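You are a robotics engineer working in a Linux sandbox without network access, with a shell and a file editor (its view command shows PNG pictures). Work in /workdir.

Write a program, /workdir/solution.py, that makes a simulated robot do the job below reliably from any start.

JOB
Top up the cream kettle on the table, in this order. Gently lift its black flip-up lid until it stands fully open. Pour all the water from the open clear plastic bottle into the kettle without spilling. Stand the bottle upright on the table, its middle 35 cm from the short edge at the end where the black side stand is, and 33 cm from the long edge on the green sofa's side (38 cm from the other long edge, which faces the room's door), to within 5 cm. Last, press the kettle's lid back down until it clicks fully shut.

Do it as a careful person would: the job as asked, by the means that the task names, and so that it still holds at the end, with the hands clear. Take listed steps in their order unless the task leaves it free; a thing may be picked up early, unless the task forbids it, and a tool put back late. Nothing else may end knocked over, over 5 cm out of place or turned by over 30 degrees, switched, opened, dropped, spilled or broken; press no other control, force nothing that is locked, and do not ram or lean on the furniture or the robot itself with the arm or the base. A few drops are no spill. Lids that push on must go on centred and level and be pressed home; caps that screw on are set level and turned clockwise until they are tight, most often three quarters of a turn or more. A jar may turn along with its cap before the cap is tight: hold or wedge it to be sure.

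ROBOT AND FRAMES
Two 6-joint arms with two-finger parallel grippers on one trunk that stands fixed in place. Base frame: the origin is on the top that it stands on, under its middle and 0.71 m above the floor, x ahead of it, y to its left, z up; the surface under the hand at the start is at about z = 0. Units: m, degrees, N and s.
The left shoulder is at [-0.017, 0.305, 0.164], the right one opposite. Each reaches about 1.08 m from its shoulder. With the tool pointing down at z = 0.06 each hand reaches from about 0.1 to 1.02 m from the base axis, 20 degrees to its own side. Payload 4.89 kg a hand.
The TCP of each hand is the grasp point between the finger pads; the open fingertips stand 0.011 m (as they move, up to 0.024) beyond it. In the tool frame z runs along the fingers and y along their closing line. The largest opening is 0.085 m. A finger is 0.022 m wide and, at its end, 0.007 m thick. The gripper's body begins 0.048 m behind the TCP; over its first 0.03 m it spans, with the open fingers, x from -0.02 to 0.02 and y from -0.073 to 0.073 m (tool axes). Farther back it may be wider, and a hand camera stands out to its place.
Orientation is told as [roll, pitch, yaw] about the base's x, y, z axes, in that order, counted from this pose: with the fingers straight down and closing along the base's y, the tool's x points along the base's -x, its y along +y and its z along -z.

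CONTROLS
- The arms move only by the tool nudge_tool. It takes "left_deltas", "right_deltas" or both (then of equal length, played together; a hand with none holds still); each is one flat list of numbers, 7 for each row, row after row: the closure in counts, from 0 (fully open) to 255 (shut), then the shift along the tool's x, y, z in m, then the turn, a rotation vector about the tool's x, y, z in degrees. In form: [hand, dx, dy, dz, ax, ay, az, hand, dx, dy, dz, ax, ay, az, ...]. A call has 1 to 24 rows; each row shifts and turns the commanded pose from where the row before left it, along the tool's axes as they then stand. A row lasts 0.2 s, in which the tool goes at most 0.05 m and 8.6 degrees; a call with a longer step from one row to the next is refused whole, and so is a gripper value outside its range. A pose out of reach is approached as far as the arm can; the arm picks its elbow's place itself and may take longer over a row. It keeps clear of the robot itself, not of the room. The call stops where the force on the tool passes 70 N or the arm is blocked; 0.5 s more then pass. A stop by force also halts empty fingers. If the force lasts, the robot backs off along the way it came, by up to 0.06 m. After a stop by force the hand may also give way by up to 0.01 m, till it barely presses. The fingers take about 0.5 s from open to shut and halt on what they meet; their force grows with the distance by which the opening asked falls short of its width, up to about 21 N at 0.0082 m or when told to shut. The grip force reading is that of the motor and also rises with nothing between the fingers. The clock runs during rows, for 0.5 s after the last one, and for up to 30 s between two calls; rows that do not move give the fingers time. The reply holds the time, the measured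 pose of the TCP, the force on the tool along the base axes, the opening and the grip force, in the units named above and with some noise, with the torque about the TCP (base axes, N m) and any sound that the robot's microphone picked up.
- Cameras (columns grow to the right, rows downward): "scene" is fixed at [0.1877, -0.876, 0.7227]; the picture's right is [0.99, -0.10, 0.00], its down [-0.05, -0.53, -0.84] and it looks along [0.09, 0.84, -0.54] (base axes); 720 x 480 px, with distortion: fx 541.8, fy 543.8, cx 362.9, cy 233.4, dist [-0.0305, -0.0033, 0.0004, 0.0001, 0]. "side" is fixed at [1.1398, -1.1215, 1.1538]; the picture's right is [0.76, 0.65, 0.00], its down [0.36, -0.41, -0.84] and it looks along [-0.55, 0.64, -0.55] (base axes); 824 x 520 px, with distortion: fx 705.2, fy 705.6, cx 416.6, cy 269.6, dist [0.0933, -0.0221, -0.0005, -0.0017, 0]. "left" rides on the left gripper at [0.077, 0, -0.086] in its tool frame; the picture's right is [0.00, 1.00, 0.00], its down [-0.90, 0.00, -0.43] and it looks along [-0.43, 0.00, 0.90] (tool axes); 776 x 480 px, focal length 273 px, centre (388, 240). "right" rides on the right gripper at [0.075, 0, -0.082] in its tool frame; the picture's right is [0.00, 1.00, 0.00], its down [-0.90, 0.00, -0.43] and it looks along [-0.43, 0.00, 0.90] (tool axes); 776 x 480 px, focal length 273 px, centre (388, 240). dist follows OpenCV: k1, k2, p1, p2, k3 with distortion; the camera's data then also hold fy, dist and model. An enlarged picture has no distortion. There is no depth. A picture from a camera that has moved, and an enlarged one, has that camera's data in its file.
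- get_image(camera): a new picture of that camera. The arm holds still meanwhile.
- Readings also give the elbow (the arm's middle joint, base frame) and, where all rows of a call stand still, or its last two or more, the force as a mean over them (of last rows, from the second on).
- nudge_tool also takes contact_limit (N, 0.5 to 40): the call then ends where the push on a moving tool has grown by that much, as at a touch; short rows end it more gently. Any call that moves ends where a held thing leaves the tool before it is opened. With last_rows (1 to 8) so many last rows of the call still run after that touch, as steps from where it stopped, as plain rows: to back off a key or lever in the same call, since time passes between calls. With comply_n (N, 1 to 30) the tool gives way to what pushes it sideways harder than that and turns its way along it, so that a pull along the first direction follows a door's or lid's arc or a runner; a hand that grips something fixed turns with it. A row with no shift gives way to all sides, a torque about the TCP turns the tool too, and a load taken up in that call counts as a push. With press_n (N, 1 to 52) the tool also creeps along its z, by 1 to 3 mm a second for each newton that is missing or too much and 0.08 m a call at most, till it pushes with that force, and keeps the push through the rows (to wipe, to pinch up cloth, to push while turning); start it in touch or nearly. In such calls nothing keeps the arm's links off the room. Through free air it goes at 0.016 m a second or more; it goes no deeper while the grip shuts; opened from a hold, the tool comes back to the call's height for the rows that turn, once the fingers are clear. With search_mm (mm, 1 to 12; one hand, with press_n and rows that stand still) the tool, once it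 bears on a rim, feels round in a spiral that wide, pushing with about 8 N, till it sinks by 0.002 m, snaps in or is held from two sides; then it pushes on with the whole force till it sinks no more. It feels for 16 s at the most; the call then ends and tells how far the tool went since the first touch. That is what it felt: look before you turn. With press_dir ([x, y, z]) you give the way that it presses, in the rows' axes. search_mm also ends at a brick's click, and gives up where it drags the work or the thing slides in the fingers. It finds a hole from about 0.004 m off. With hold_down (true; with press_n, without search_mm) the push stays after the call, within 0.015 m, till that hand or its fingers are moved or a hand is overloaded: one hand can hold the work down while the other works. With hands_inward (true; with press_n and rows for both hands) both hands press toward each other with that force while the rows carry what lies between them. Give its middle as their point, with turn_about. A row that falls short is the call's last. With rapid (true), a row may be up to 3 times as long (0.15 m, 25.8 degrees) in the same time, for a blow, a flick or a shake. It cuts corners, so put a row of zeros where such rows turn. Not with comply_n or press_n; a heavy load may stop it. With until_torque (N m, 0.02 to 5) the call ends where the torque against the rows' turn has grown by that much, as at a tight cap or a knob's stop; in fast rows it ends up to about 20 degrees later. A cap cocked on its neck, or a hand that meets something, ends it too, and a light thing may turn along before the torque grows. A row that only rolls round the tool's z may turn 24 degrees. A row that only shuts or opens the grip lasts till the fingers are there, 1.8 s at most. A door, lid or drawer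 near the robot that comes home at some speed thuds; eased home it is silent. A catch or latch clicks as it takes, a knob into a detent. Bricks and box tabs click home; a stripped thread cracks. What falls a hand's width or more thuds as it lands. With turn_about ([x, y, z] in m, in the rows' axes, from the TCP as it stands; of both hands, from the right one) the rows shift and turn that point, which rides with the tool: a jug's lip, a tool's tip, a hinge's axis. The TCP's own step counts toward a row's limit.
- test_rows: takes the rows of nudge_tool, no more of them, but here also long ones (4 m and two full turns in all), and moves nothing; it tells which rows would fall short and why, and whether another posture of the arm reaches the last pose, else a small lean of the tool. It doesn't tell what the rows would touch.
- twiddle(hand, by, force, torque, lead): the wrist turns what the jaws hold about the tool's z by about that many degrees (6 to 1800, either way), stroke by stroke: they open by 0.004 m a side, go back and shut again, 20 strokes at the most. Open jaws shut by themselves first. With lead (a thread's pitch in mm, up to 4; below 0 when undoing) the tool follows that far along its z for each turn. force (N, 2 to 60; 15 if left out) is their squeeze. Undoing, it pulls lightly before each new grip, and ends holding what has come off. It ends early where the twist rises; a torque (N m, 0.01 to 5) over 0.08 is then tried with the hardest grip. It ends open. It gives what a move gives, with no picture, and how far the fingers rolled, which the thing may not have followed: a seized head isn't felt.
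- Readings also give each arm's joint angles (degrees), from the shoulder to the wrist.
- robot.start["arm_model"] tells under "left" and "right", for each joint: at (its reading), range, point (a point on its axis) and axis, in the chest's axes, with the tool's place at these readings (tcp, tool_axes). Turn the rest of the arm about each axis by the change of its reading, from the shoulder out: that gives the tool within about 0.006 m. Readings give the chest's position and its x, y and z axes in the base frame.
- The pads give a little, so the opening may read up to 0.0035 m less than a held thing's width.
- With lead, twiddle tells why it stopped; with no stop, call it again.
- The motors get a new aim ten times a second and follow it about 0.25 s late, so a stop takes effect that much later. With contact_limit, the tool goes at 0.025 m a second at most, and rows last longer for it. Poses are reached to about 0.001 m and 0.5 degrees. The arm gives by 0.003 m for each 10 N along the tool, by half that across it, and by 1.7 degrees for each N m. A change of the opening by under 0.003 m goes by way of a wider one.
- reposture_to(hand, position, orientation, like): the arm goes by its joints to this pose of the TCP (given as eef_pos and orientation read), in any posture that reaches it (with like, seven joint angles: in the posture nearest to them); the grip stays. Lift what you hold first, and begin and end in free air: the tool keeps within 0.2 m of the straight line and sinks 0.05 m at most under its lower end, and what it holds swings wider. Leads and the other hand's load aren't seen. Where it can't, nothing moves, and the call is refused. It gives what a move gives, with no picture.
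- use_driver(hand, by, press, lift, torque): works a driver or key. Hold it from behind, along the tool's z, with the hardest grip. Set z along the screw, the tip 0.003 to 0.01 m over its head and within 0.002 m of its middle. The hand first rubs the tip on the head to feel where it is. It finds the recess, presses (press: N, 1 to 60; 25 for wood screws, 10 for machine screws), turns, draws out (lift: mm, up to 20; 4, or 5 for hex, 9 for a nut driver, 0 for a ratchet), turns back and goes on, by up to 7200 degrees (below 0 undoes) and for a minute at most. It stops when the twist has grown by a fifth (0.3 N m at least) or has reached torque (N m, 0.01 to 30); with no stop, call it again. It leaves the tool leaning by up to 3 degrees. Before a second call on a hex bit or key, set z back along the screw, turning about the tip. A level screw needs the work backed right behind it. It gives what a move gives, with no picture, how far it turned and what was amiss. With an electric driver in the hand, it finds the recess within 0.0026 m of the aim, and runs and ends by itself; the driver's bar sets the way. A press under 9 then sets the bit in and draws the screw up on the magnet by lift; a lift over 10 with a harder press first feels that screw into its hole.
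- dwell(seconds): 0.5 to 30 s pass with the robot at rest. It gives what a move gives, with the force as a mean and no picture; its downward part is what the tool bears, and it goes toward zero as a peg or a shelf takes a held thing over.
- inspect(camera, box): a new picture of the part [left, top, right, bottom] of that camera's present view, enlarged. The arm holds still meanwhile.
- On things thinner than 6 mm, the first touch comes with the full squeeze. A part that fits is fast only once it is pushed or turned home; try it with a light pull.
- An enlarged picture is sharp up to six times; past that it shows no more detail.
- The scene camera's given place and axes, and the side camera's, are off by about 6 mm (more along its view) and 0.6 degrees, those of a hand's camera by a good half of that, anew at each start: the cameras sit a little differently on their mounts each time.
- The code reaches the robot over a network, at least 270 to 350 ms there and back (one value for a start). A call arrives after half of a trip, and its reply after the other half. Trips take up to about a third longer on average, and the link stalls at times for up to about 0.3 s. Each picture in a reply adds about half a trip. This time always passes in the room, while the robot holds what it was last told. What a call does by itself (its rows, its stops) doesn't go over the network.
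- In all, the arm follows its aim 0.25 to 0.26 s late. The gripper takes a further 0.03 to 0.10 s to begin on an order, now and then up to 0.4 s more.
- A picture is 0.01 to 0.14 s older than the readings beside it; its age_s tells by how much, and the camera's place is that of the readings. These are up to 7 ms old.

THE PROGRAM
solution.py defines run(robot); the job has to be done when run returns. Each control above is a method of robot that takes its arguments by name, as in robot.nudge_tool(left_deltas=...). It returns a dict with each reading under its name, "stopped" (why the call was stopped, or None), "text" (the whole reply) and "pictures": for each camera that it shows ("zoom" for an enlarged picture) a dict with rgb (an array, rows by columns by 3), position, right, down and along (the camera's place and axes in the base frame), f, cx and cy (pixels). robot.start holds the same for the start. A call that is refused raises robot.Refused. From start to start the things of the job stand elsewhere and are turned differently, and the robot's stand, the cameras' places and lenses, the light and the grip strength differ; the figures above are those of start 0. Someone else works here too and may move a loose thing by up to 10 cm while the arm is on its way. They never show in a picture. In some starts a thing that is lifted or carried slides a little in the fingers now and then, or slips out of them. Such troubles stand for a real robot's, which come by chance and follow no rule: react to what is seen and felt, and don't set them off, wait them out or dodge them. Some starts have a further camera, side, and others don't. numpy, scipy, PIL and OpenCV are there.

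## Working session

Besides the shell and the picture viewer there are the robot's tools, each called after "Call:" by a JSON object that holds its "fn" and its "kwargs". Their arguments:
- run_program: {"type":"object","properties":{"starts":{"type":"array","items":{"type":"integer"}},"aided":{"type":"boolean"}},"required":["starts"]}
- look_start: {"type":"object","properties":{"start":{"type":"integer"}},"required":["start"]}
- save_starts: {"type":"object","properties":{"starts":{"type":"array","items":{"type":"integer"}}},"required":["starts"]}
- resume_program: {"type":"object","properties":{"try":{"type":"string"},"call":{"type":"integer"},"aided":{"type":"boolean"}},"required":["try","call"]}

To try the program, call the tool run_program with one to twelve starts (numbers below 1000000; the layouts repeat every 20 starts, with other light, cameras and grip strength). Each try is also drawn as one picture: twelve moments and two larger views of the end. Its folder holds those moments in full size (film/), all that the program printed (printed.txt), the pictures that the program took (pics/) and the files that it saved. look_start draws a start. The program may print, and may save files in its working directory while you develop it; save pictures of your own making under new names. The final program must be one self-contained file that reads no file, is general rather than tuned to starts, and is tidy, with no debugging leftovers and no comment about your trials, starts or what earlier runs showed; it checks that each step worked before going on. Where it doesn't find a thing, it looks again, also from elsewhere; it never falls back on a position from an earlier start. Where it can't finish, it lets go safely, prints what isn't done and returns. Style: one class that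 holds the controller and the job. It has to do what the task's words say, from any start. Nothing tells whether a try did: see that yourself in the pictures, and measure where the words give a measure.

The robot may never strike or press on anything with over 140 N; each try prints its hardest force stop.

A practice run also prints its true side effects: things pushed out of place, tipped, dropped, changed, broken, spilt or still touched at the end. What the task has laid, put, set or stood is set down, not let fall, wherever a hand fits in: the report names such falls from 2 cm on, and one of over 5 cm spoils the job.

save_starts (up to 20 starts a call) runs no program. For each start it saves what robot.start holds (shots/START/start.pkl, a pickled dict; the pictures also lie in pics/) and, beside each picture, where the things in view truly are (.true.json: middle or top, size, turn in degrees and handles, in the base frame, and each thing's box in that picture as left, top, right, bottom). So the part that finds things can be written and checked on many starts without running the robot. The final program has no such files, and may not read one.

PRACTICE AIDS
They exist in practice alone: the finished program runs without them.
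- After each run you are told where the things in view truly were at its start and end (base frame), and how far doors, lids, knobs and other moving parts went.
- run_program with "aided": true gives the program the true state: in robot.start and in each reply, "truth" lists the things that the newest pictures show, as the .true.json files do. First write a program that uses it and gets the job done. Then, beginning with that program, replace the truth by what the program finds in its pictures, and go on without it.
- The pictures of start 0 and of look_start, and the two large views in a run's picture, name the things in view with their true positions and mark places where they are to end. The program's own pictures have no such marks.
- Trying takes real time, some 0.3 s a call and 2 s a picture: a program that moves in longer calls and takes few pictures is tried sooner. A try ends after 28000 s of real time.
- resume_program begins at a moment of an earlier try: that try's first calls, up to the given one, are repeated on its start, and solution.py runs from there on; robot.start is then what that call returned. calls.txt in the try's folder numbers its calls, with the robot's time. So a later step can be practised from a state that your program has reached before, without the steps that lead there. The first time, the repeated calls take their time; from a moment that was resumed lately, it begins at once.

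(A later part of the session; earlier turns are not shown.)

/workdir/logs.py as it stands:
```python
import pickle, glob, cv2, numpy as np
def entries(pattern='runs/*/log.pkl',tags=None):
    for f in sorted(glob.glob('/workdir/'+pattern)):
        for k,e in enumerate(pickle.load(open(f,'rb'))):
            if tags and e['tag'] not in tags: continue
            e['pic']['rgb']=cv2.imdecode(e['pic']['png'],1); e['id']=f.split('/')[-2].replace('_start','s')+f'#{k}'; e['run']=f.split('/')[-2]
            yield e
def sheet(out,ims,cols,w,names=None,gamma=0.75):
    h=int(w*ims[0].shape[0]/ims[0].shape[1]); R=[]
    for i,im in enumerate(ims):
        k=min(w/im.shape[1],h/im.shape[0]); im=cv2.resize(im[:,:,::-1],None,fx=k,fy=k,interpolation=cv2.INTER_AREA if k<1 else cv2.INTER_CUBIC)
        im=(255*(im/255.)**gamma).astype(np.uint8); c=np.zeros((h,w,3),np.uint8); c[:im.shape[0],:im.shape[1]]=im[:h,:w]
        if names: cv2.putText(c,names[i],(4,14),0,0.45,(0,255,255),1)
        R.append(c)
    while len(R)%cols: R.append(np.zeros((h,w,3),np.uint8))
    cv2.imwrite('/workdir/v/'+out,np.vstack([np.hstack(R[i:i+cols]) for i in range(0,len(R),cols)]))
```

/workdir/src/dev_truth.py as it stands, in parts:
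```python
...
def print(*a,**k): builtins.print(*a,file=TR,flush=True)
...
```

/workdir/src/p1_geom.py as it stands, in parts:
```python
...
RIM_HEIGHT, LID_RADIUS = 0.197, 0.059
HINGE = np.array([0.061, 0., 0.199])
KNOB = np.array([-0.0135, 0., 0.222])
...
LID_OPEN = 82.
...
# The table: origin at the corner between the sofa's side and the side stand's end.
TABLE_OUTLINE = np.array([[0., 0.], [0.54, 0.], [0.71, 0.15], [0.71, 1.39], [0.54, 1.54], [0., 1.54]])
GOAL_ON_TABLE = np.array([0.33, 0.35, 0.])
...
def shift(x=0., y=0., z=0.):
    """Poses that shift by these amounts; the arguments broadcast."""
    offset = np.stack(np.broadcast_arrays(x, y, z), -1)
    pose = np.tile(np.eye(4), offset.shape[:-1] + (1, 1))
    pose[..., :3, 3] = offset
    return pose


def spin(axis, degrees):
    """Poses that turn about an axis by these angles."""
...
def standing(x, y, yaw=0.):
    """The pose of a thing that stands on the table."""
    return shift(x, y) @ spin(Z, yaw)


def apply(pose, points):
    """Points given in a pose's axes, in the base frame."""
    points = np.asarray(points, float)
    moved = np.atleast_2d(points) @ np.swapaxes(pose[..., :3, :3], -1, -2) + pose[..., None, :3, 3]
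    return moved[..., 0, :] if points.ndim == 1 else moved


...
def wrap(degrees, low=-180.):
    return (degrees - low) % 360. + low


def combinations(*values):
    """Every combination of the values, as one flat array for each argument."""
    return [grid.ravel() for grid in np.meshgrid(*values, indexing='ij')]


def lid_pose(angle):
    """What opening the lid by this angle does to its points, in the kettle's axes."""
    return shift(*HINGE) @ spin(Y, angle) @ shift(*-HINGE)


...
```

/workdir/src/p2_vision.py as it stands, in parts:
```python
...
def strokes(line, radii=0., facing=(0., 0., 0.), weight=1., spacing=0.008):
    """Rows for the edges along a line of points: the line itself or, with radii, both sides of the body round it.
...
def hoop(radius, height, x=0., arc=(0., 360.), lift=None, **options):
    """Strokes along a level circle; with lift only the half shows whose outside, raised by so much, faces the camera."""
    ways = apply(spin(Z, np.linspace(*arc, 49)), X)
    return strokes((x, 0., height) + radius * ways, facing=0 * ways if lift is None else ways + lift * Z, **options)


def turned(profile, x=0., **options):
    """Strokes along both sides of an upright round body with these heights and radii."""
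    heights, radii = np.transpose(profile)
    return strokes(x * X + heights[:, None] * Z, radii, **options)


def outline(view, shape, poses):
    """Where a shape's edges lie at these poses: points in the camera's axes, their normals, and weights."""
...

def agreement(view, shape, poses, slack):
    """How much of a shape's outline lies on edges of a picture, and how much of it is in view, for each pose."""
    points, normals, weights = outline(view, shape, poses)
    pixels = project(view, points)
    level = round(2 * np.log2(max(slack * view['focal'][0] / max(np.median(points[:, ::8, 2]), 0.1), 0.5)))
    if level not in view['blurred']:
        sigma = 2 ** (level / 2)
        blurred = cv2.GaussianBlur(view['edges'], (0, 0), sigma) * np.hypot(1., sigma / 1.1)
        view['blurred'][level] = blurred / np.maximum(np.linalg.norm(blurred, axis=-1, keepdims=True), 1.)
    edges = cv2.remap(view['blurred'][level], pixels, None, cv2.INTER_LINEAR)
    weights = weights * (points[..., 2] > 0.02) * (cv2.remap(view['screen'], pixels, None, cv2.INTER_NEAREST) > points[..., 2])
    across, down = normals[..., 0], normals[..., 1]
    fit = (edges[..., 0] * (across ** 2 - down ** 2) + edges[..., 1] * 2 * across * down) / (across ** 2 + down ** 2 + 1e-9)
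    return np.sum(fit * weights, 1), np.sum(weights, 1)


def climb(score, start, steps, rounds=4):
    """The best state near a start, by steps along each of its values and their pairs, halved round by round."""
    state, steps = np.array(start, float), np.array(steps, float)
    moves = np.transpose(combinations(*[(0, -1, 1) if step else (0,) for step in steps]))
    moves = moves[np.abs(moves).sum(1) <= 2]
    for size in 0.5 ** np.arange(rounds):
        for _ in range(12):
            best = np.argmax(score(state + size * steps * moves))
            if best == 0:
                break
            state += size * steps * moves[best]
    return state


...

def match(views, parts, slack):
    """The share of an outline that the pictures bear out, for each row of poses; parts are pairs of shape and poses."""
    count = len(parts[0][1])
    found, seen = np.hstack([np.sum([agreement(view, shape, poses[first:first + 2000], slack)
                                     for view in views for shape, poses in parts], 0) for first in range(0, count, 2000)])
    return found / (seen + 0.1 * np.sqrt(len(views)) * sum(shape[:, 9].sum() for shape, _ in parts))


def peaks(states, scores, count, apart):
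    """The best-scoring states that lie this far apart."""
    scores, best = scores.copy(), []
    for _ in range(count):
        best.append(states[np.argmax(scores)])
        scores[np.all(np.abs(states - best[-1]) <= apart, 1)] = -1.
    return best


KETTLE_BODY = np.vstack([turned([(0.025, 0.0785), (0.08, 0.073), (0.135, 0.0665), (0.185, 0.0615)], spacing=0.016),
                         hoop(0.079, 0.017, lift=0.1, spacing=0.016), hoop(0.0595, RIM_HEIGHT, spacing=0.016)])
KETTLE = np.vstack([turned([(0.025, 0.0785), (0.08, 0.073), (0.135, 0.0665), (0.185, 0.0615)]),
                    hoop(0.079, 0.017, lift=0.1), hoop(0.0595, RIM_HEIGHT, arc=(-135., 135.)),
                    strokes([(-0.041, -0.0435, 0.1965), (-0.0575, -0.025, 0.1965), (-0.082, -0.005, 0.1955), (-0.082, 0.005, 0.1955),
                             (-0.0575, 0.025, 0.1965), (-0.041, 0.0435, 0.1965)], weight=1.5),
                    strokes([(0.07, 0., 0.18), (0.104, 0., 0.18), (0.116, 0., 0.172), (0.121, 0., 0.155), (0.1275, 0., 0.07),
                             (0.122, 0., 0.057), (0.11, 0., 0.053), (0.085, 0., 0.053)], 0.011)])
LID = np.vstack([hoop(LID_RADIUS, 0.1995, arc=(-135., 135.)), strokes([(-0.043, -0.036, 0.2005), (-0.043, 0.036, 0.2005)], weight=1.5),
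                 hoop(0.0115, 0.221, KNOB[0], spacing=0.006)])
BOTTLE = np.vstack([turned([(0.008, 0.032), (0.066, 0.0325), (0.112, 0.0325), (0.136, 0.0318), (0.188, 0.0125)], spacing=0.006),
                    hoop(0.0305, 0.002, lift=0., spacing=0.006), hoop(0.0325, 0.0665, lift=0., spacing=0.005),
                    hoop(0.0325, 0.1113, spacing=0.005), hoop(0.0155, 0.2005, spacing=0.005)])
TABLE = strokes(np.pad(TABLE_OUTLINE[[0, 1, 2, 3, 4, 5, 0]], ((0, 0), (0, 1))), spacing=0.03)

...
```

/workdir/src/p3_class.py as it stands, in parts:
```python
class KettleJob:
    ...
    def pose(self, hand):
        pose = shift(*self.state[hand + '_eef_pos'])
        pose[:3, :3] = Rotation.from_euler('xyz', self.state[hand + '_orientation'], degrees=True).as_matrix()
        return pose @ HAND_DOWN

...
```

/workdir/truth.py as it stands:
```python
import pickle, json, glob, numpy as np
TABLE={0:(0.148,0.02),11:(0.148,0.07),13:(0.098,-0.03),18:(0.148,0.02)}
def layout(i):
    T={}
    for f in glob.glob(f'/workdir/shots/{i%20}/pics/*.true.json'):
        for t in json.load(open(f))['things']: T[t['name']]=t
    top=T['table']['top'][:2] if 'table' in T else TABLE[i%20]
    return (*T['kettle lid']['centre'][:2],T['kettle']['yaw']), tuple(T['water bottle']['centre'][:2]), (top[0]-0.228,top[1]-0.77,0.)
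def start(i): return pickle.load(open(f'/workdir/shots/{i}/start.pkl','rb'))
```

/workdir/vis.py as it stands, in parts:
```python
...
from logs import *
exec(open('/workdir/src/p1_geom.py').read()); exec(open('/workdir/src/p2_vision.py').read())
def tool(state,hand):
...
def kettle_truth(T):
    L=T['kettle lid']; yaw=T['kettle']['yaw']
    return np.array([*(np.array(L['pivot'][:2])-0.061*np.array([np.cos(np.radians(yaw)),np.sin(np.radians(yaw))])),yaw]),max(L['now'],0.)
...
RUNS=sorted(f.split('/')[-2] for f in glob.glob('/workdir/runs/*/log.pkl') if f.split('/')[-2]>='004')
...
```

View /workdir/v/a0.jpg

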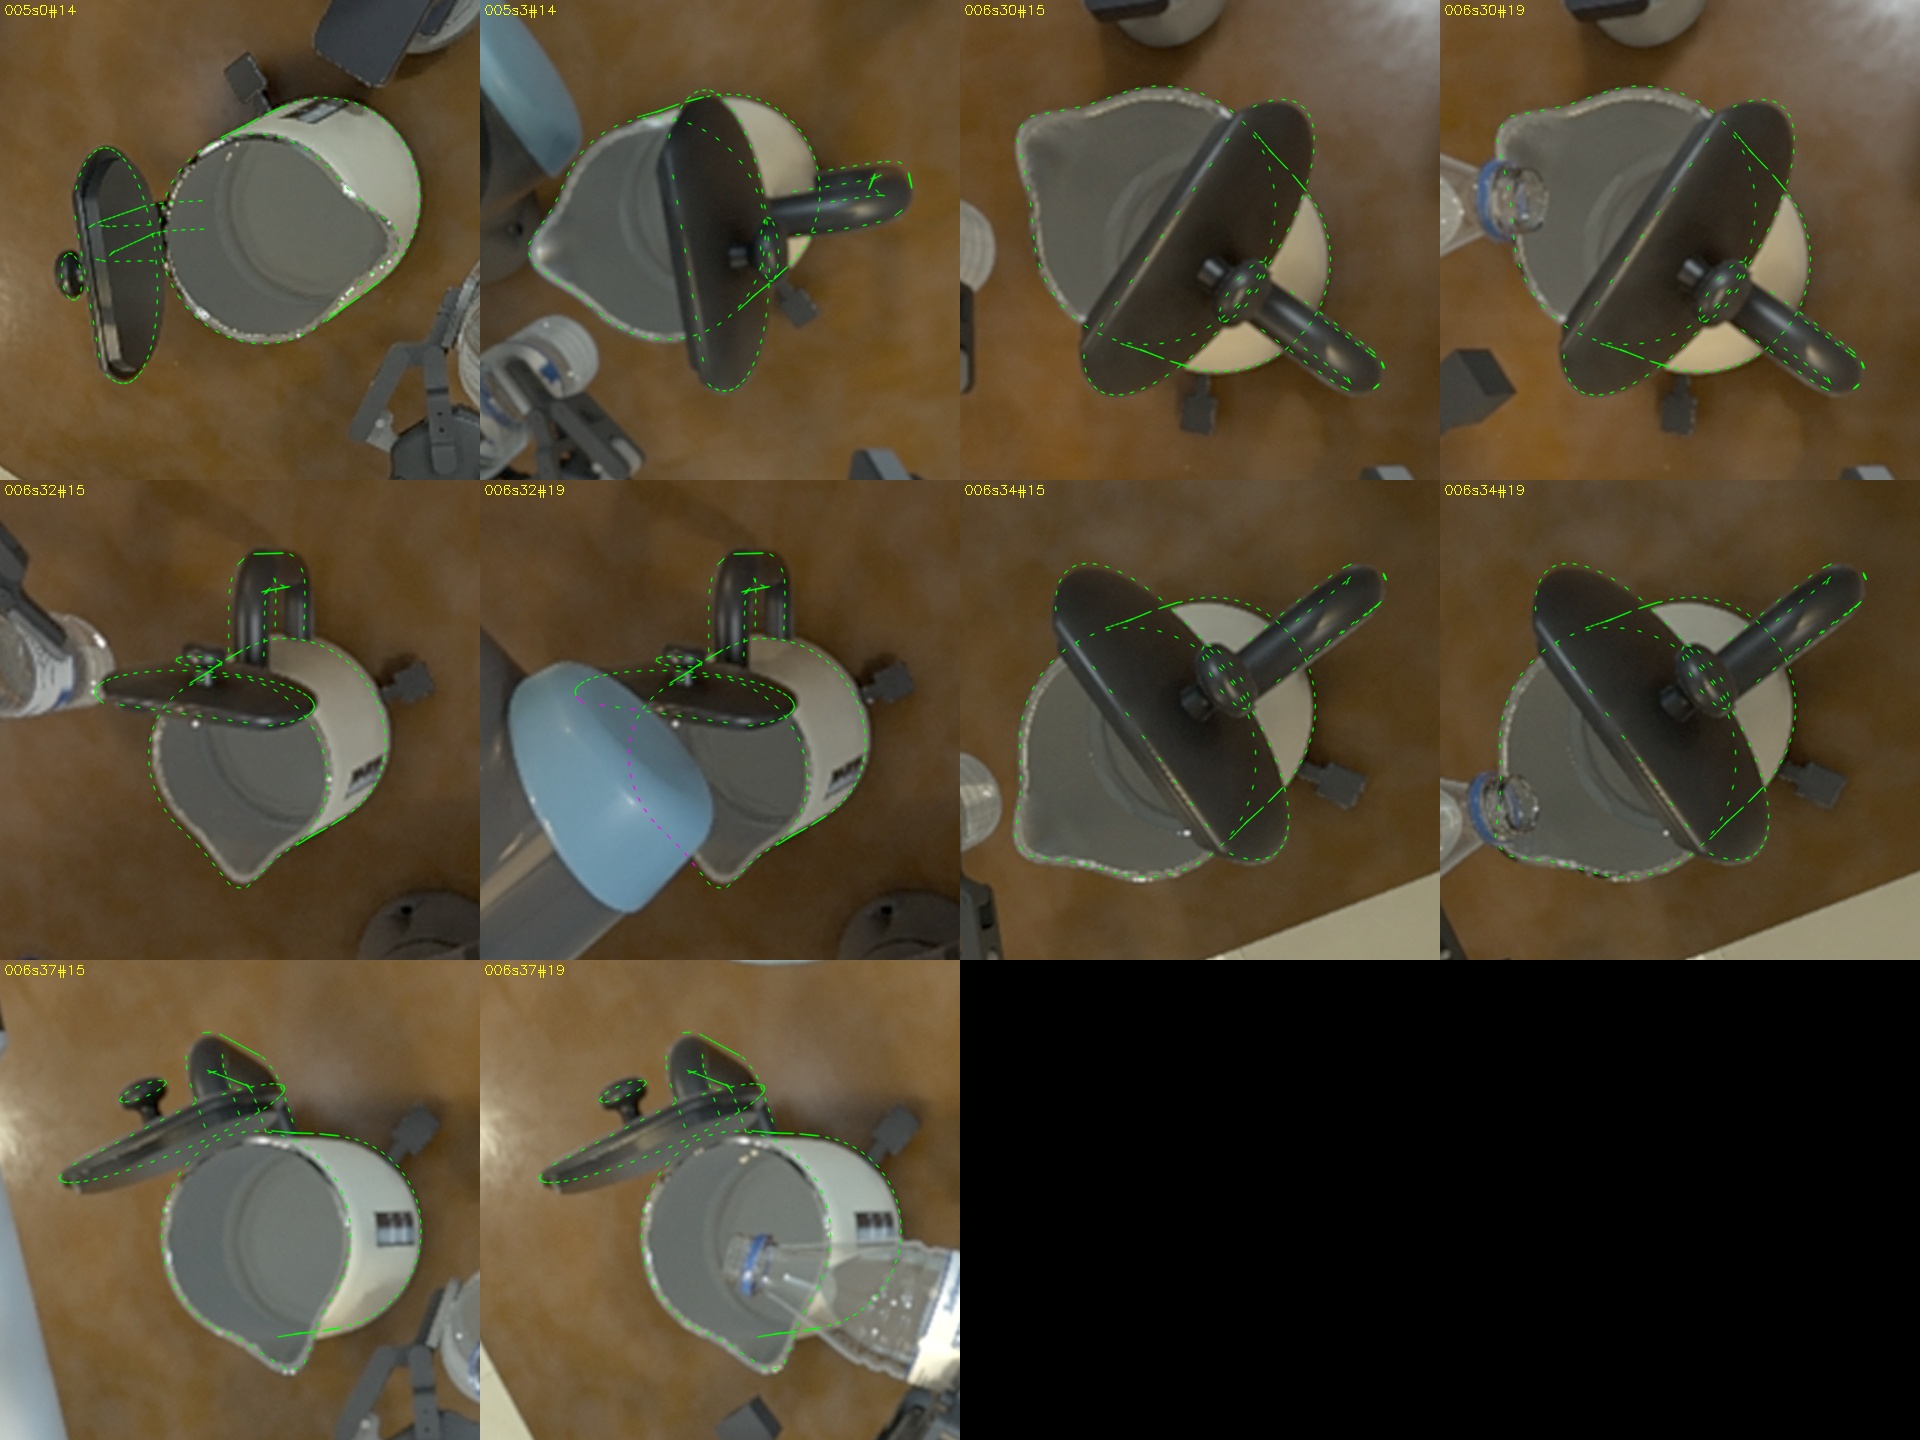

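```bash
cd /workdir && python3 - <<'E'
import re
s=open('src/p2_vision.py').read()
s=s.replace('''def agreement(view, shape, poses, slack):
    """How much of a shape's outline lies on edges of a picture, and how much of it is in view, for each pose."""
    points, normals, weights = outline(view, shape, poses)
''','''def behind_lid(view, points, lids):
    """Which of these points, given in the camera's axes, the lid hides at each of its poses."""
    centre = ((apply(lids, HINGE * Z) - view['position']) @ view['axes'].T)[:, None].astype(np.float32)
    normal = (lids[:, :3, 2] @ view['axes'].T)[..., None].astype(np.float32)
    share = (centre @ normal) / (points @ normal + 1e-9)
    return (share[..., 0] < 0.98) & (np.sum((share * points - centre) ** 2, -1) < (LID_RADIUS - 0.003) ** 2)


def agreement(view, shape, poses, slack, lids=None):
    """How much of a shape's outline lies on edges of a picture, and how much of it is in view, for each pose."""
    points, normals, weights = outline(view, shape, poses)
    if lids is not None:
        weights = weights * ~behind_lid(view, points, lids)
''')
a=s.index('def match('); b=s.index('def peaks(')
s=s[:a]+'''def match(views, parts, slack, lids=None):
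    """The share of an outline that the pictures bear out, for each row of poses; parts are pairs of shape and poses."""
    batches = [slice(first, first + 2000) for first in range(0, len(parts[0][1]), 2000)]
    found, seen = np.hstack([np.sum([agreement(view, shape, poses[batch], slack, lids if lids is None else lids[batch])
                                     for view in views for shape, poses in parts], 0) for batch in batches])
    return found / (seen + 0.1 * np.sqrt(len(views)) * sum(shape[:, 9].sum() for shape, _ in parts))


'''+s[b:]
a=s.index('TABLE = strokes(')
s=s[:a]+'''HELD_BOTTLE = np.vstack([turned([(0.112, 0.0325), (0.136, 0.0318), (0.188, 0.0125)], spacing=0.004),
                         hoop(0.0325, 0.1113, spacing=0.004), hoop(0.0325, 0.0665), hoop(0.0155, 0.2005, spacing=0.005)])
TABLE = strokes(np.pad(TABLE_OUTLINE[[0, 1, 2, 3, 4, 5, 0]], ((0, 0), (0, 1))), spacing=0.03)


def best_fit(score, starts, stages):
    """The best state that climbing from these starts leads to, and its score; a stage is a slack and its steps."""
    states = np.array(starts, float)
    for slack, steps in stages:
        states = np.array([climb(lambda near: score(near, slack), state, steps) for state in states])
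        scores = score(states, slack)
        states = states[np.argsort(-scores)[:4]]
    return states[0], scores.max()


def places_in(region, step):
    return np.transpose(combinations(*(np.arange(low, high + step / 2, step) for low, high in zip(*region))))


def fit_table(views):
    """The table's place and turn, and how well the pictures bear them out."""
    def score(states, slack):
        return match(views, [(TABLE, standing(*states.T))], slack)

    states = np.transpose(combinations(np.arange(-0.4, 0.01, 0.016), np.arange(-1.1, -0.45, 0.016), np.arange(-8., 8.1, 2.)))
    starts = peaks(states, score(states, 0.012), 5, (0.04, 0.04, 4.))
    return best_fit(score, starts, [(0.01, (0.01, 0.01, 1.)), (0.003, (0.004, 0.004, 0.4))])


def fit_kettle(views, region, slack, expected=()):
    """The kettle's place in a region, its turn and its lid's angle, and how well the pictures bear them out."""
    def score(states, slack):
        poses = standing(*states.T[:3])
        lids = poses @ lid_pose(np.clip(states[:, 3], 0., LID_OPEN))
        return match(views, [(KETTLE, poses), (LID, lids)], slack, lids)

    places, starts = places_in(region, 0.007), list(expected)
    for place in peaks(places, match(views, [(KETTLE_BODY, standing(*places.T))], 0.004), 6, 0.02):
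        states = np.transpose(combinations(*place, np.arange(0., 360., 6.), np.linspace(0., LID_OPEN, 5)))
        starts += peaks(states, score(states, 0.004), 2, (1., 1., 20., 25.))
    return best_fit(score, starts, [(0.003, (0.004, 0.004, 3., 4.)), (slack, (0.0015, 0.0015, 1.5, 2.))])


def fit_bottle(views, region, slack):
    """Where in a region the bottle stands, and how well the pictures bear that out."""
    def score(places, slack, shape=BOTTLE):
        return match(views, [(shape, standing(*places.T))], slack)

    places = places_in(region, 0.006)
    starts = peaks(places, score(places, 0.003, BOTTLE[::2]), 8, 0.015)
    return best_fit(score, starts, [(0.002, (0.003, 0.003)), (slack, (0.0015, 0.0015))])


def fit_load(view, tool, gripped):
    """The held bottle's pose in the tool's axes, and its score: it can have slid and swung between the pads."""
    def loads(states):
        return shift(states[..., 0], 0., states[..., 1]) @ spin(Y, states[..., 2]) @ gripped

    def score(states, slack):
        return match([view], [(HELD_BOTTLE, tool @ loads(states))], slack)

    states = np.transpose(combinations(np.arange(-0.051, 0.03, 0.003), np.arange(-0.021, 0.025, 0.003), np.arange(-15., 16., 2.5)))
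    starts = peaks(states, score(states, 0.0015), 6, (0.006, 0.006, 5.))
    state, quality = best_fit(score, starts, [(0.001, (0.002, 0.002, 1.5)), (0.0005, (0.001, 0.001, 1.))])
    return loads(state), quality
'''
s=s.replace("def climb(score, start, steps, rounds=4):","def climb(score, start, steps):").replace("0.5 ** np.arange(rounds)","(1., 0.5, 0.25)").replace("halved round by round","halved twice")
s=s.replace("(0, -1, 1) if step else (0,) for step in steps]","(0, -1, 1)] * len(steps)").replace("combinations(*[(0, -1, 1)] * len(steps)))","combinations(*[(0, -1, 1)] * len(steps)))")
open('src/p2_vision.py','w').write(s)
s=open('src/p1_geom.py').read()
s=s.replace("[[0., 0.], [0.54, 0.], [0.71, 0.15], [0.71, 1.39], [0.54, 1.54], [0., 1.54]]","[[0., 0.], [0.53, 0.], [0.708, 0.153], [0.708, 1.38], [0.53, 1.533], [0., 1.533]]")
open('src/p1_geom.py','w').write(s)
E
grep -n "moves = " src/p2_vision.py
cat > t6.py <<'E'
from vis import *
np.set_printoptions(precision=3,suppress=True,linewidth=200)
rng=np.random.default_rng(0)
for r in RUNS[int(sys.argv[1])::2]:
  for e in views(f'runs/{r}/log.pkl',('kettle',)):
    v=e['v']; t=time.time(); d=rng.uniform(-.07,.07,2)
    k,a=kettle_truth(e['T']); dist=np.linalg.norm(v['position']-(*k[:2],.2)); w='W' if any(l is not None for l in e['load'].values()) else 'K'
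    f,s=fit_kettle([v],(k[:2]+d-.12,k[:2]+d+.12),0.0008); f[3]=np.clip(f[3],0,82)
    f2,s2=fit_kettle([v],(k[:2]+d-.12,k[:2]+d+.12),0.0008,[(*(k+rng.normal(size=3)*[.003,.003,2]),a)]); f2[3]=np.clip(f2[3],0,82)
    kn=lambda k,a: apply(standing(*k[:3])@lid_pose(a),KNOB)
    ke=(kn(f2,82 if f2[3]>74 else 0 if f2[3]<5 else f2[3])-kn(k,a))@spin(Z,k[2])[:3,:3]
    print(w,e['id'],round(dist,2),round(a),'free',round(np.linalg.norm(f[:2]-k[:2])*1e3),round(s,2),'err',((f2[:2]-k[:2])*1e3).round(1),round(wrap(f2[2]-k[2]),1),round(f2[3]-a,1),round(s2,2),'knob',(ke*1e3).round(1),round(time.time()-t,1),flush=True)
E
export OMP_NUM_THREADS=1; (python3 t6.py 0 > o0.txt 2>&1 & python3 t6.py 1 > o1.txt 2>&1; wait); cat o0.txt o1.txt | sort -k1,1 -k4,4n -k3,3n
```

```text
99:    moves = np.transpose(combinations(*[(0, -1, 1)] * len(steps)))
100:    moves = moves[np.abs(moves).sum(1) <= 2]
K 006s28#8 0.16 0 free 1 0.61 err [ 0.7 -0.6] -0.2 0.0 0.61 knob [-0.7  0.7  0. ] 2.9
K 006s33#8 0.16 0 free 1 0.57 err [ 0.7 -0.1] 0.0 0.0 0.57 knob [-0.6  0.5  0. ] 2.7
K 006s37#8 0.16 0 free 1 0.61 err [ 1.2 -0.6] 0.1 0.0 0.61 knob [0.4 1.3 0. ] 2.4
K 005s2#7 0.17 0 free 1 0.59 err [-0.6 -0.8] 0.2 0.0 0.59 knob [-0.9 -0.6  0. ] 2.5
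K 005s5#7 0.17 0 free 1 0.63 err [-0.1 -1.1] -0.7 0.0 0.63 knob [-0.9  0.9  0. ] 2.5
K 006s27#8 0.17 0 free 1 0.62 err [-1.  -0.8] 0.4 0.0 0.62 knob [-0.8  1.   0. ] 2.6
K 006s32#8 0.17 0 free 2 0.59 err [-1.7 -0.5] -0.2 0.0 0.56 knob [-0.  -1.7  0. ] 2.6
K 006s34#8 0.17 0 free 2 0.61 err [ 0.1 -1.9] 0.1 0.0 0.61 knob [-1.9  0.1  0. ] 2.6
K 006s35#8 0.17 0 free 2 0.6 err [ 0.7 -1.6] -0.2 0.0 0.6 knob [-0.9  1.6  0. ] 2.9
K 006s36#8 0.17 0 free 1 0.55 err [ 0.8 -0.4] 0.3 0.0 0.55 knob [-0.4  0.7  0. ] 2.6
K 006s38#8 0.17 0 free 1 0.59 err [-0.   0.9] 0.0 0.0 0.59 knob [-0.6 -0.7  0. ] 2.6
K 004s1#7 0.18 0 free 1 0.55 err [1.4 0.3] -3.4 0.0 0.55 knob [1.3 0.1 0. ] 2.8
K 005s0#7 0.18 0 free 0 0.56 err [-0.2  0. ] 0.1 0.0 0.56 knob [-0.1 -0.1  0. ] 2.9
K 005s3#7 0.18 0 free 2 0.55 err [-0.7 -1.3] 0.0 0.5 0.55 knob [-1.5  0.2  0. ] 2.6
K 005s4#7 0.18 0 free 2 0.55 err [1.1 0.7] -3.4 0.0 0.57 knob [1.4 0.9 0. ] 2.9
K 005s6#7 0.18 0 free 2 0.54 err [2.  0.8] -1.5 0.0 0.55 knob [2.1 0.4 0. ] 2.8
K 006s29#8 0.18 0 free 0 0.58 err [ 0.1 -0. ] 0.0 0.0 0.58 knob [ 0.1 -0.   0. ] 2.8
K 006s30#8 0.18 0 free 1 0.54 err [0.2 1. ] 0.1 0.0 0.57 knob [0.9 0.4 0. ] 2.6
K 006s31#8 0.18 0 free 1 0.57 err [1.1 0.7] -0.6 1.0 0.57 knob [0.7 1.3 0. ] 2.5
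K 006s37#7 0.21 0 free 1 0.55 err [ 1.1 -0.7] 0.1 0.0 0.56 knob [0.5 1.1 0. ] 2.4
K 005s2#22 0.22 0 free 1 0.56 err [-0.7 -1.1] 0.6 0.0 0.56 knob [-1.1 -0.9  0. ] 2.5
K 005s2#6 0.22 0 free 1 0.56 err [-0.4 -0.9] 0.2 0.0 0.56 knob [-0.7 -0.8  0. ] 2.4
K 005s5#22 0.22 0 free 1 0.58 err [ 0.3 -1.2] -0.2 0.0 0.58 knob [-1.1  0.5  0. ] 2.4
K 005s5#6 0.22 0 free 2 0.59 err [-0.1 -1.5] -0.7 0.0 0.59 knob [-1.2  1.1  0. ] 2.2
K 006s27#7 0.22 0 free 1 0.58 err [-1.1 -0.5] 0.5 0.0 0.58 knob [-0.4  1.1  0. ] 2.5
K 006s28#23 0.22 0 free 1 0.56 err [ 1.1 -1. ] -0.6 0.0 0.56 knob [-1.   1.2  0. ] 2.4
K 006s28#7 0.22 0 free 1 0.55 err [-0.  -1.3] -0.5 0.0 0.55 knob [0.1 1.4 0. ] 2.7
K 006s32#26 0.22 0 free 2 0.54 err [-1.8 -1. ] -0.6 0.0 0.54 knob [ 0.5 -1.9  0. ] 2.8
K 006s32#7 0.22 0 free 2 0.55 err [-1.4 -0.9] -0.3 0.0 0.55 knob [ 0.4 -1.5  0. ] 2.7
K 006s33#26 0.22 0 free 1 0.52 err [-0.2 -0.7] 0.4 0.0 0.52 knob [0.5 0.4 0. ] 2.7
K 006s33#7 0.22 0 free 1 0.53 err [ 0.5 -0.5] 0.0 0.0 0.53 knob [-0.1  0.6  0. ] 2.4
K 006s34#26 0.22 0 free 2 0.55 err [-0.1 -2.1] -0.0 0.0 0.55 knob [-2.   0.3  0. ] 2.9
K 006s34#7 0.22 0 free 2 0.56 err [-0.6 -2.1] 0.1 0.0 0.56 knob [-2.1  0.8  0. ] 2.8
K 006s35#26 0.22 0 free 2 0.55 err [ 0.8 -2. ] 0.1 0.0 0.55 knob [-1.   1.8  0. ] 2.4
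K 006s36#26 0.22 0 free 1 0.53 err [ 0.7 -0.7] 0.1 0.0 0.53 knob [-0.2  1.   0. ] 2.5
K 006s36#7 0.22 0 free 1 0.53 err [ 0.4 -0.4] 0.3 0.0 0.53 knob [-0.1  0.5  0. ] 2.5
K 006s37#26 0.22 0 free 3 0.57 err [1.  2.7] -0.8 0.0 0.57 knob [-2.9  0.7  0. ] 2.0
K 004s1#25 0.23 0 free 2 0.52 err [1.6 0.4] 0.4 0.0 0.52 knob [ 1.4 -0.9  0. ] 2.7
K 004s1#6 0.23 0 free 1 0.52 err [ 1.2 -0.1] 0.1 0.0 0.52 knob [ 0.8 -0.8  0. ] 2.8
K 005s0#22 0.23 0 free 1 0.56 err [0.4 1. ] -0.6 0.0 0.56 knob [-0.6  1.1  0. ] 2.6
K 005s0#6 0.23 0 free 1 0.56 err [-0.1  1.1] 0.1 0.0 0.56 knob [-0.9  0.5  0. ] 2.6
K 005s3#22 0.23 0 free 2 0.54 err [ 0.7 -2.1] 0.0 1.0 0.54 knob [-1.8 -1.4  0. ] 2.6
K 005s4#22 0.23 0 free 1 0.55 err [0.9 0.2] 0.0 0.0 0.55 knob [ 0.9 -0.3  0. ] 2.8
K 005s4#6 0.23 0 free 1 0.54 err [ 1.1 -0.3] 0.4 0.0 0.54 knob [ 0.9 -0.9  0. ] 2.2
K 005s6#22 0.23 0 free 3 0.55 err [2.8 0.7] 0.2 0.5 0.55 knob [ 2.8 -0.3  0. ] 2.6
K 005s6#6 0.23 0 free 2 0.54 err [2.2 0.3] -3.1 0.0 0.54 knob [2.2 0.3 0. ] 2.7
K 006s27#26 0.23 0 free 2 0.55 err [1.3 1.4] 0.7 0.0 0.55 knob [ 1.3 -1.5  0. ] 2.8
K 006s29#26 0.23 0 free 1 0.59 err [ 1.1 -0.2] 0.4 2.0 0.59 knob [1.1 0.2 0. ] 2.8
K 006s29#7 0.23 0 free 0 0.57 err [-0.1 -0. ] -0.4 0.0 0.57 knob [-0.1 -0.   0. ] 3.2
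K 006s30#26 0.23 0 free 1 0.55 err [0.6 0.7] 0.6 0.0 0.55 knob [ 0.9 -0.2  0. ] 2.2
K 006s30#7 0.23 0 free 1 0.55 err [0.3 1.1] 0.1 0.0 0.55 knob [1.  0.4 0. ] 2.7
K 006s31#26 0.23 0 free 2 0.57 err [1.7 1.3] -1.6 1.5 0.57 knob [1.  2.3 0. ] 2.4
K 006s31#7 0.23 0 free 1 0.55 err [0.9 0.8] -0.6 2.0 0.55 knob [0.5 1.3 0. ] 2.3
K 006s35#7 0.23 0 free 2 0.56 err [ 0.8 -2. ] -0.2 0.0 0.56 knob [-1.   1.9  0. ] 2.5
K 006s38#26 0.23 0 free 1 0.53 err [0.5 1.1] 0.4 0.0 0.54 knob [-1.1 -0.5  0. ] 2.7
K 006s38#7 0.23 0 free 1 0.52 err [-0.2  0.8] 0.0 0.0 0.52 knob [-0.4 -0.7  0. ] 2.6
K 005s3#6 0.24 0 free 2 0.56 err [-1.  -1.7] 0.0 0.5 0.56 knob [-1.9  0.3  0. ] 2.7
K 004s1#24 0.25 82 free 2 0.48 err [2.  0.4] 0.4 -1.3 0.48 knob [ 2.1 -0.5 -0. ] 2.6
K 005s0#21 0.25 82 free 118 0.19 err [0.1 0.6] -0.7 0.2 0.48 knob [-0.2 -0.4 -0. ] 2.8
K 005s4#21 0.25 82 free 1 0.48 err [1.1 0.4] -0.1 0.2 0.48 knob [ 1.5 -0.3 -0. ] 2.7
K 005s5#21 0.25 82 free 2 0.63 err [ 0.3 -1.6] -0.2 0.2 0.63 knob [-1.3  0.3 -0. ] 3.1
K 006s27#25 0.25 82 free 2 0.46 err [1.4 1.3] 0.2 0.2 0.46 knob [ 1.5 -1.2 -0. ] 2.6
K 006s28#22 0.25 82 free 2 0.62 err [ 0.  -1.9] -0.6 -2.4 0.62 knob [ 0.2  1.1 -0. ] 2.8
K 006s29#25 0.25 82 free 1 0.51 err [ 1.2 -0.1] 0.4 -1.3 0.53 knob [ 1.4  0.8 -0. ] 2.5
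K 006s31#25 0.25 82 free 120 0.19 err [0.  0.5] -0.5 0.2 0.46 knob [ 0.1 -0.2 -0. ] 2.2
K 006s32#25 0.25 82 free 2 0.59 err [-2.1 -0.8] 0.1 -1.3 0.59 knob [ 0.5 -2.1 -0. ] 2.7
K 006s33#25 0.25 82 free 0 0.55 err [ 0.2 -0.4] 0.0 -0.8 0.55 knob [ 0.4  0.4 -0. ] 3.1
K 006s34#25 0.25 82 free 2 0.6 err [-0.1 -2.2] -0.2 0.2 0.62 knob [-1.9  0.1 -0. ] 2.6
K 006s35#25 0.25 82 free 3 0.56 err [ 1.6 -2.2] -0.6 -0.3 0.56 knob [-1.5  1.3 -0. ] 2.2
K 006s36#25 0.25 82 free 1 0.54 err [ 0.3 -0.5] -0.2 -0.3 0.54 knob [ 0.3  0.2 -0. ] 2.3
K 006s38#25 0.25 82 free 2 0.57 err [1.2 1.2] 0.4 0.2 0.57 knob [-1.5  0.5 -0. ] 3.1
K 005s2#21 0.26 82 free 0 0.58 err [-0.2 -0.1] 0.6 -2.8 0.58 knob [ 0.1  0.8 -0. ] 2.7
K 005s3#21 0.26 82 free 2 0.48 err [ 0.5 -2.2] 0.0 0.2 0.48 knob [-1.6 -1.2 -0. ] 2.3
K 005s6#21 0.26 82 free 2 0.52 err [2.3 0.4] -0.1 -1.8 0.52 knob [ 2.5 -0.6 -0. ] 2.7
K 006s30#25 0.26 82 free 1 0.58 err [0.8 0.9] -0.2 -0.3 0.58 knob [ 1.5 -0.4 -0. ] 2.7
K 006s37#25 0.26 82 free 3 0.58 err [1.1 3.1] -0.4 0.2 0.58 knob [-3. -0. -0.] 1.7
K 006s28#9 0.28 82 free 2 0.6 err [ 0.8 -2. ] -0.8 -2.5 0.6 knob [-0.5  1.1 -0. ] 3.3
K 006s31#9 0.28 82 free 0 0.49 err [0.4 0.3] -0.3 -0.5 0.49 knob [ 0.3 -0.  -0. ] 2.3
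K 006s33#9 0.28 82 free 0 0.55 err [-0.5 -0.4] 0.0 -1.0 0.55 knob [0.6 0.  0. ] 2.6
K 006s37#9 0.28 82 free 2 0.59 err [1.8 0.9] -0.3 0.0 0.59 knob [-1.2  1.2  0. ] 2.8
K 004s1#8 0.29 82 free 2 0.51 err [2.2 0. ] 0.8 -0.9 0.51 knob [ 1.8 -0.5 -0. ] 2.5
K 005s0#8 0.29 82 free 0 0.52 err [0.2 0.4] -0.4 0.0 0.52 knob [-0.2 -0.1  0. ] 2.3
K 005s2#8 0.29 82 free 0 0.57 err [0.2 0.1] 0.4 -3.5 0.57 knob [0.3 0.5 0. ] 2.4
K 005s3#8 0.29 82 free 2 0.5 err [ 0.2 -2.1] 0.0 0.3 0.52 knob [-1.5 -0.9 -0.1] 2.1
K 005s4#8 0.29 82 free 1 0.53 err [1.4 0.3] 0.0 -0.9 0.53 knob [ 1.5 -0.4 -0. ] 2.2
K 005s5#8 0.29 82 free 1 0.62 err [ 0.3 -1.3] -0.2 -1.7 0.6 knob [-0.9  0.2 -0.1] 2.4
K 005s6#8 0.29 82 free 2 0.54 err [2.4 0.5] 0.0 -2.5 0.54 knob [ 2.4 -0.4  0. ] 2.5
K 006s27#9 0.29 82 free 1 0.61 err [-1.3 -0.8] 0.2 -2.0 0.61 knob [-0.7  1.6  0. ] 2.5
K 006s29#9 0.29 82 free 0 0.5 err [-0.2 -0.4] 0.4 -0.3 0.5 knob [ 0.2 -0.  -0. ] 2.5
K 006s30#9 0.29 82 free 1 0.57 err [0.5 1.3] -0.2 -0.2 0.57 knob [ 1.8  0.  -0.1] 2.4
K 006s32#9 0.29 82 free 3 0.55 err [-1.9 -1.4] -0.1 0.3 0.55 knob [ 1.2 -2.3 -0.1] 2.5
K 006s34#9 0.29 82 free 4 0.61 err [-0.4 -3.5] -0.2 -0.5 0.61 knob [-3.4  0.5  0. ] 2.4
K 006s35#9 0.29 82 free 3 0.56 err [ 2.4 -2.4] -0.6 0.0 0.56 knob [-2.6  1.5  0. ] 2.5
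K 006s36#9 0.29 82 free 1 0.57 err [ 0.7 -0.7] -0.2 -0.7 0.57 knob [ 0.2  0.6 -0.1] 2.4
K 006s38#9 0.29 82 free 2 0.59 err [0.9 1.6] 0.4 0.0 0.58 knob [-1.8  0.   0. ] 1.8
K 004s1#23 0.3 82 free 3 0.51 err [2.7 0.4] 0.4 -0.8 0.52 knob [ 2.5 -1.1 -0. ] 2.3
K 005s0#20 0.3 82 free 1 0.52 err [0.2 0.6] -0.3 0.2 0.52 knob [-0.1  0.1 -0. ] 2.2
K 005s4#20 0.3 82 free 1 0.53 err [1.3 0. ] 0.0 -0.8 0.54 knob [ 1.5 -0.6 -0. ] 2.3
K 005s5#20 0.3 82 free 2 0.6 err [ 0.3 -1.6] -0.2 -1.3 0.6 knob [-1.2  0.3 -0. ] 2.3
K 006s27#24 0.3 82 free 2 0.5 err [1.9 2.1] 0.3 -1.0 0.5 knob [ 2.2 -1.7 -0. ] 2.3
K 006s28#21 0.3 82 free 2 0.61 err [ 0.2 -2.4] -0.6 -2.9 0.61 knob [ 0.1  1.6 -0. ] 3.1
K 006s29#24 0.3 82 free 1 0.54 err [0.4 0.4] 0.4 -0.3 0.54 knob [ 0.5  1.  -0. ] 2.2
K 006s31#24 0.3 82 free 1 0.51 err [0.3 0.6] -0.2 -0.5 0.51 knob [ 0.3  0.4 -0. ] 2.5
K 006s32#24 0.3 82 free 2 0.54 err [-2.3 -1.1] 0.1 0.2 0.54 knob [ 0.7 -2.4 -0. ] 2.7
K 006s33#24 0.3 82 free 0 0.54 err [-0.3 -0.2] 0.0 -0.8 0.54 knob [ 0.6 -0.  -0. ] 2.6
K 006s34#24 0.3 82 free 4 0.61 err [-0.5 -3.8] -0.2 -0.8 0.61 knob [-3.5  0.7 -0. ] 2.7
K 006s36#24 0.3 82 free 1 0.56 err [ 0.8 -0.6] -0.2 0.2 0.56 knob [ 0.   0.7 -0. ] 2.7
K 005s2#20 0.31 82 free 0 0.58 err [-0.2 -0.4] 0.6 -3.3 0.58 knob [-0.1  0.5 -0. ] 2.6
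K 005s3#20 0.31 82 free 2 0.5 err [ 0.3 -2.3] 0.1 0.2 0.51 knob [-1.8 -1.  -0. ] 2.4
K 005s6#20 0.31 82 free 3 0.54 err [2.8 0.5] -0.1 -2.8 0.54 knob [ 3.1 -0.6 -0. ] 2.7
K 006s30#24 0.31 82 free 1 0.56 err [0.1 0.8] -0.2 0.2 0.56 knob [ 1.   0.1 -0. ] 2.5
K 006s35#24 0.31 82 free 4 0.55 err [ 2.6 -2.6] -0.4 0.2 0.55 knob [-2.5  1.9 -0. ] 2.5
K 006s37#24 0.31 82 free 4 0.58 err [1.2 3.8] -0.5 0.2 0.58 knob [-3.7 -0.1 -0. ] 2.3
K 006s38#24 0.31 82 free 2 0.56 err [1.3 1.5] 0.4 0.2 0.55 knob [-1.7  0.3 -0. ] 3.1
W 005s4#14 0.29 82 free 1 0.47 err [ 1.5 -0.4] 0.2 -1.0 0.47 knob [ 1.3 -0.8 -0. ] 2.4
W 005s4#16 0.29 82 free 2 0.46 err [ 1.5 -0.2] 0.2 -1.0 0.46 knob [ 1.4 -0.6 -0. ] 2.6
W 005s5#14 0.29 82 free 1 0.49 err [-0.5 -0.5] -0.6 0.3 0.49 knob [ 0.2  0.  -0.1] 2.3
W 005s5#16 0.29 82 free 1 0.49 err [-0.7 -0.6] -0.6 0.3 0.49 knob [ 0.3  0.1 -0.1] 1.7
W 006s33#15 0.29 82 free 3 0.4 err [0.2 2.3] -0.6 -1.0 0.4 knob [-1.5 -2.6  0. ] 2.5
W 006s33#17 0.29 82 free 2 0.39 err [0.2 2.5] -0.2 -1.0 0.39 knob [-1.6 -2.2  0. ] 2.9
W 006s33#19 0.29 82 free 2 0.39 err [0.1 2.3] 0.2 -1.5 0.39 knob [-1.5 -1.6  0. ] 2.8
W 006s33#21 0.29 82 free 3 0.35 err [0.5 2.2] -0.6 -1.0 0.36 knob [-1.5 -2.3 -0. ] 2.7
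W 006s34#15 0.29 82 free 2 0.49 err [ 1.6 -1.4] 0.5 0.0 0.49 knob [-1.6 -0.8  0. ] 2.4
W 006s34#17 0.29 82 free 2 0.45 err [ 1.4 -1.9] 0.1 0.0 0.45 knob [-2. -1.  0.] 2.5
W 006s34#19 0.29 82 free 2 0.44 err [ 1.6 -1.3] 0.5 0.0 0.44 knob [-1.5 -0.8  0. ] 2.5
W 006s34#21 0.29 82 free 3 0.42 err [ 1.8 -1.7] 0.5 0.2 0.43 knob [-1.7 -1.  -0. ] 2.5
W 004s1#14 0.3 82 free 3 0.42 err [ 2.8 -0.8] 1.0 -1.0 0.42 knob [ 1.7 -1.2 -0. ] 2.3
W 004s1#16 0.3 82 free 2 0.39 err [ 2.  -0.3] 0.3 -0.5 0.39 knob [ 1.4 -1.2 -0. ] 2.4
W 005s2#14 0.3 82 free 1 0.55 err [0.8 1.1] 0.2 -2.0 0.55 knob [1.2 0.9 0. ] 2.4
W 005s2#16 0.3 82 free 2 0.53 err [1.  1.2] 0.2 -2.0 0.54 knob [1.4 1.  0. ] 2.2
W 005s3#14 0.3 82 free 2 0.48 err [ 1.4 -1.2] 0.0 -0.2 0.5 knob [-0.2 -1.8 -0.1] 2.0
W 005s3#16 0.3 82 free 2 0.49 err [ 1.6 -1.1] 0.3 -0.5 0.49 knob [-0.1 -1.5 -0.1] 2.1
W 006s27#15 0.3 82 free 1 0.47 err [-0.7 -1.1] 0.2 0.0 0.49 knob [-1.   1.1  0. ] 2.6
W 006s27#17 0.3 82 free 1 0.5 err [-0.6 -0.9] 0.2 -0.5 0.5 knob [-0.8  1.   0. ] 2.4
W 006s27#19 0.3 82 free 1 0.46 err [-0.8 -0.7] 0.2 -0.5 0.46 knob [-0.6  1.2  0. ] 2.4
W 006s27#21 0.3 82 free 1 0.49 err [-0.6 -1.3] 0.2 -0.3 0.49 knob [-0.9  1.  -0. ] 2.5
W 006s30#15 0.3 82 free 1 0.49 err [ 1.1 -0.8] 0.5 -0.7 0.5 knob [ 0.4 -0.7 -0.1] 2.3
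W 006s30#17 0.3 82 free 1 0.48 err [ 0.8 -0.6] 0.5 -0.7 0.48 knob [ 0.3 -0.4 -0.1] 2.2
W 006s30#19 0.3 82 free 1 0.46 err [ 0.7 -0.1] -0.2 -0.7 0.46 knob [ 0.7 -1.  -0.1] 2.4
W 006s30#21 0.3 82 free 1 0.46 err [ 0.9 -0.5] 0.1 -0.8 0.46 knob [ 0.4 -0.9 -0. ] 2.4
W 006s35#15 0.3 82 free 2 0.49 err [ 2.3 -0.5] 0.1 -0.5 0.5 knob [-2.4  0.4  0. ] 2.3
W 006s35#17 0.3 82 free 2 0.48 err [ 2.5 -0.8] -0.0 0.0 0.48 knob [-2.6  0.5  0. ] 2.1
W 006s35#19 0.3 82 free 2 0.48 err [ 2.  -0.4] 0.1 -1.0 0.48 knob [-2.1  0.4  0. ] 2.3
W 006s35#21 0.3 82 free 3 0.48 err [ 2.7 -0.6] 0.1 0.2 0.48 knob [-2.5  0.5 -0. ] 2.3
W 005s0#14 0.39 82 free 1 0.44 err [-1.2  0.8] -0.8 0.0 0.45 knob [-1.3 -1.5  0. ] 2.3
W 005s0#16 0.39 82 free 1 0.39 err [-1.  1.] -1.1 0.0 0.39 knob [-1.4 -1.8  0. ] 2.6
W 006s31#15 0.39 82 free 2 0.46 err [-0.9  1.8] -0.2 -0.9 0.46 knob [-1.4  0.9 -0. ] 2.8
W 006s31#17 0.39 82 free 2 0.44 err [-0.8  1.9] -0.3 -1.0 0.44 knob [-1.4  0.9 -0. ] 2.2
W 006s31#19 0.39 82 free 2 0.41 err [-0.7  1.6] -0.4 -1.0 0.42 knob [-1.2  0.6 -0. ] 2.4
W 006s31#21 0.39 82 free 2 0.39 err [-1.2  2. ] -0.2 -0.8 0.39 knob [-1.7  0.9 -0. ] 2.3
W 006s37#15 0.39 82 free 4 0.44 err [2.4 3. ] -0.5 -9.0 0.44 knob [-15.6   1.3   1. ] 2.4
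W 006s37#17 0.39 82 free 3 0.38 err [1.8 2.8] -0.1 -82.0 0.38 knob [-90.    1.3 -54. ] 2.3
W 006s37#19 0.39 82 free 3 0.34 err [2.  2.6] -0.4 -0.5 0.34 knob [-2.9  1.   0. ] 2.4
W 006s37#21 0.39 82 free 4 0.36 err [1.4 3.2] -156.9 -81.8 0.36 knob [-64.1   6.2 -54. ] 2.2
W 006s38#15 0.39 82 free 1 0.44 err [1.2 0.8] -0.8 -2.0 0.44 knob [-1.5 -0.7  0. ] 1.6
W 006s38#17 0.39 82 free 2 0.44 err [1.2 1. ] 0.0 -4.5 0.44 knob [-1.6  0.1  0. ] 2.6
W 006s38#19 0.39 82 free 2 0.41 err [1.4 1.2] -0.0 -4.5 0.41 knob [-1.9  0.1  0. ] 3.1
W 006s38#21 0.39 82 free 1 0.42 err [1.2 0.8] -0.8 -1.8 0.42 knob [-1.1 -0.7 -0. ] 2.8
W 005s6#14 0.4 82 free 1 0.52 err [-0.3 -1.1] -0.1 -0.5 0.52 knob [-0.6 -1.1  0. ] 2.3
W 005s6#16 0.4 82 free 1 0.5 err [-0.1 -1.3] 0.0 -0.5 0.5 knob [-0.5 -1.1  0. ] 2.7
W 006s29#15 0.4 82 free 1 0.49 err [-0.2 -0.8] 0.4 -1.3 0.49 knob [ 0.4 -0.3 -0. ] 2.4
W 006s29#17 0.4 82 free 1 0.43 err [-0.3 -0.7] -0.1 -1.5 0.44 knob [ 0.3 -0.9 -0. ] 2.6
W 006s29#19 0.4 82 free 1 0.42 err [-0.6 -0.4] 0.2 -1.0 0.42 knob [-0.1 -0.4 -0. ] 2.5
W 006s29#21 0.4 82 free 1 0.4 err [-0.6 -0.4] -0.0 -1.0 0.4 knob [-0.1 -0.7 -0. ] 2.5
W 006s36#15 0.4 82 free 2 0.46 err [-2.   0.2] -0.2 -0.7 0.46 knob [ 1.9 -1.7 -0.1] 2.3
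W 006s36#17 0.4 82 free 2 0.45 err [-2.   0.5] -0.2 -81.7 0.45 knob [-85.2  -1.6 -54. ] 1.8
W 006s36#19 0.4 82 free 2 0.42 err [-2.   0.6] 0.2 -4.5 0.42 knob [ 1.7 -1.4 -0.1] 2.1
W 006s36#21 0.4 82 free 2 0.43 err [-2.4 -0. ] -0.2 -0.8 0.43 knob [ 2.2 -1.8 -0. ] 2.5
W 006s32#15 0.58 82 free 5 0.48 err [-1.8 -4.2] -1.0 0.3 0.48 knob [ 3.9 -4.2 -0.1] 2.2
W 006s32#17 0.58 82 free 4 0.47 err [-2.  -3.7] -0.9 0.3 0.47 knob [ 3.4 -4.1 -0.1] 1.9
W 006s32#19 0.58 82 free 5 0.43 err [-2.  -4.4] -0.6 0.3 0.43 knob [ 4.1 -3.9 -0.1] 2.3
W 006s32#21 0.58 82 free 201 0.4 err [-132.5  151.4] -106.0 -30.8 0.4 knob [-264.  -116.4   -4.6] 2.5
```

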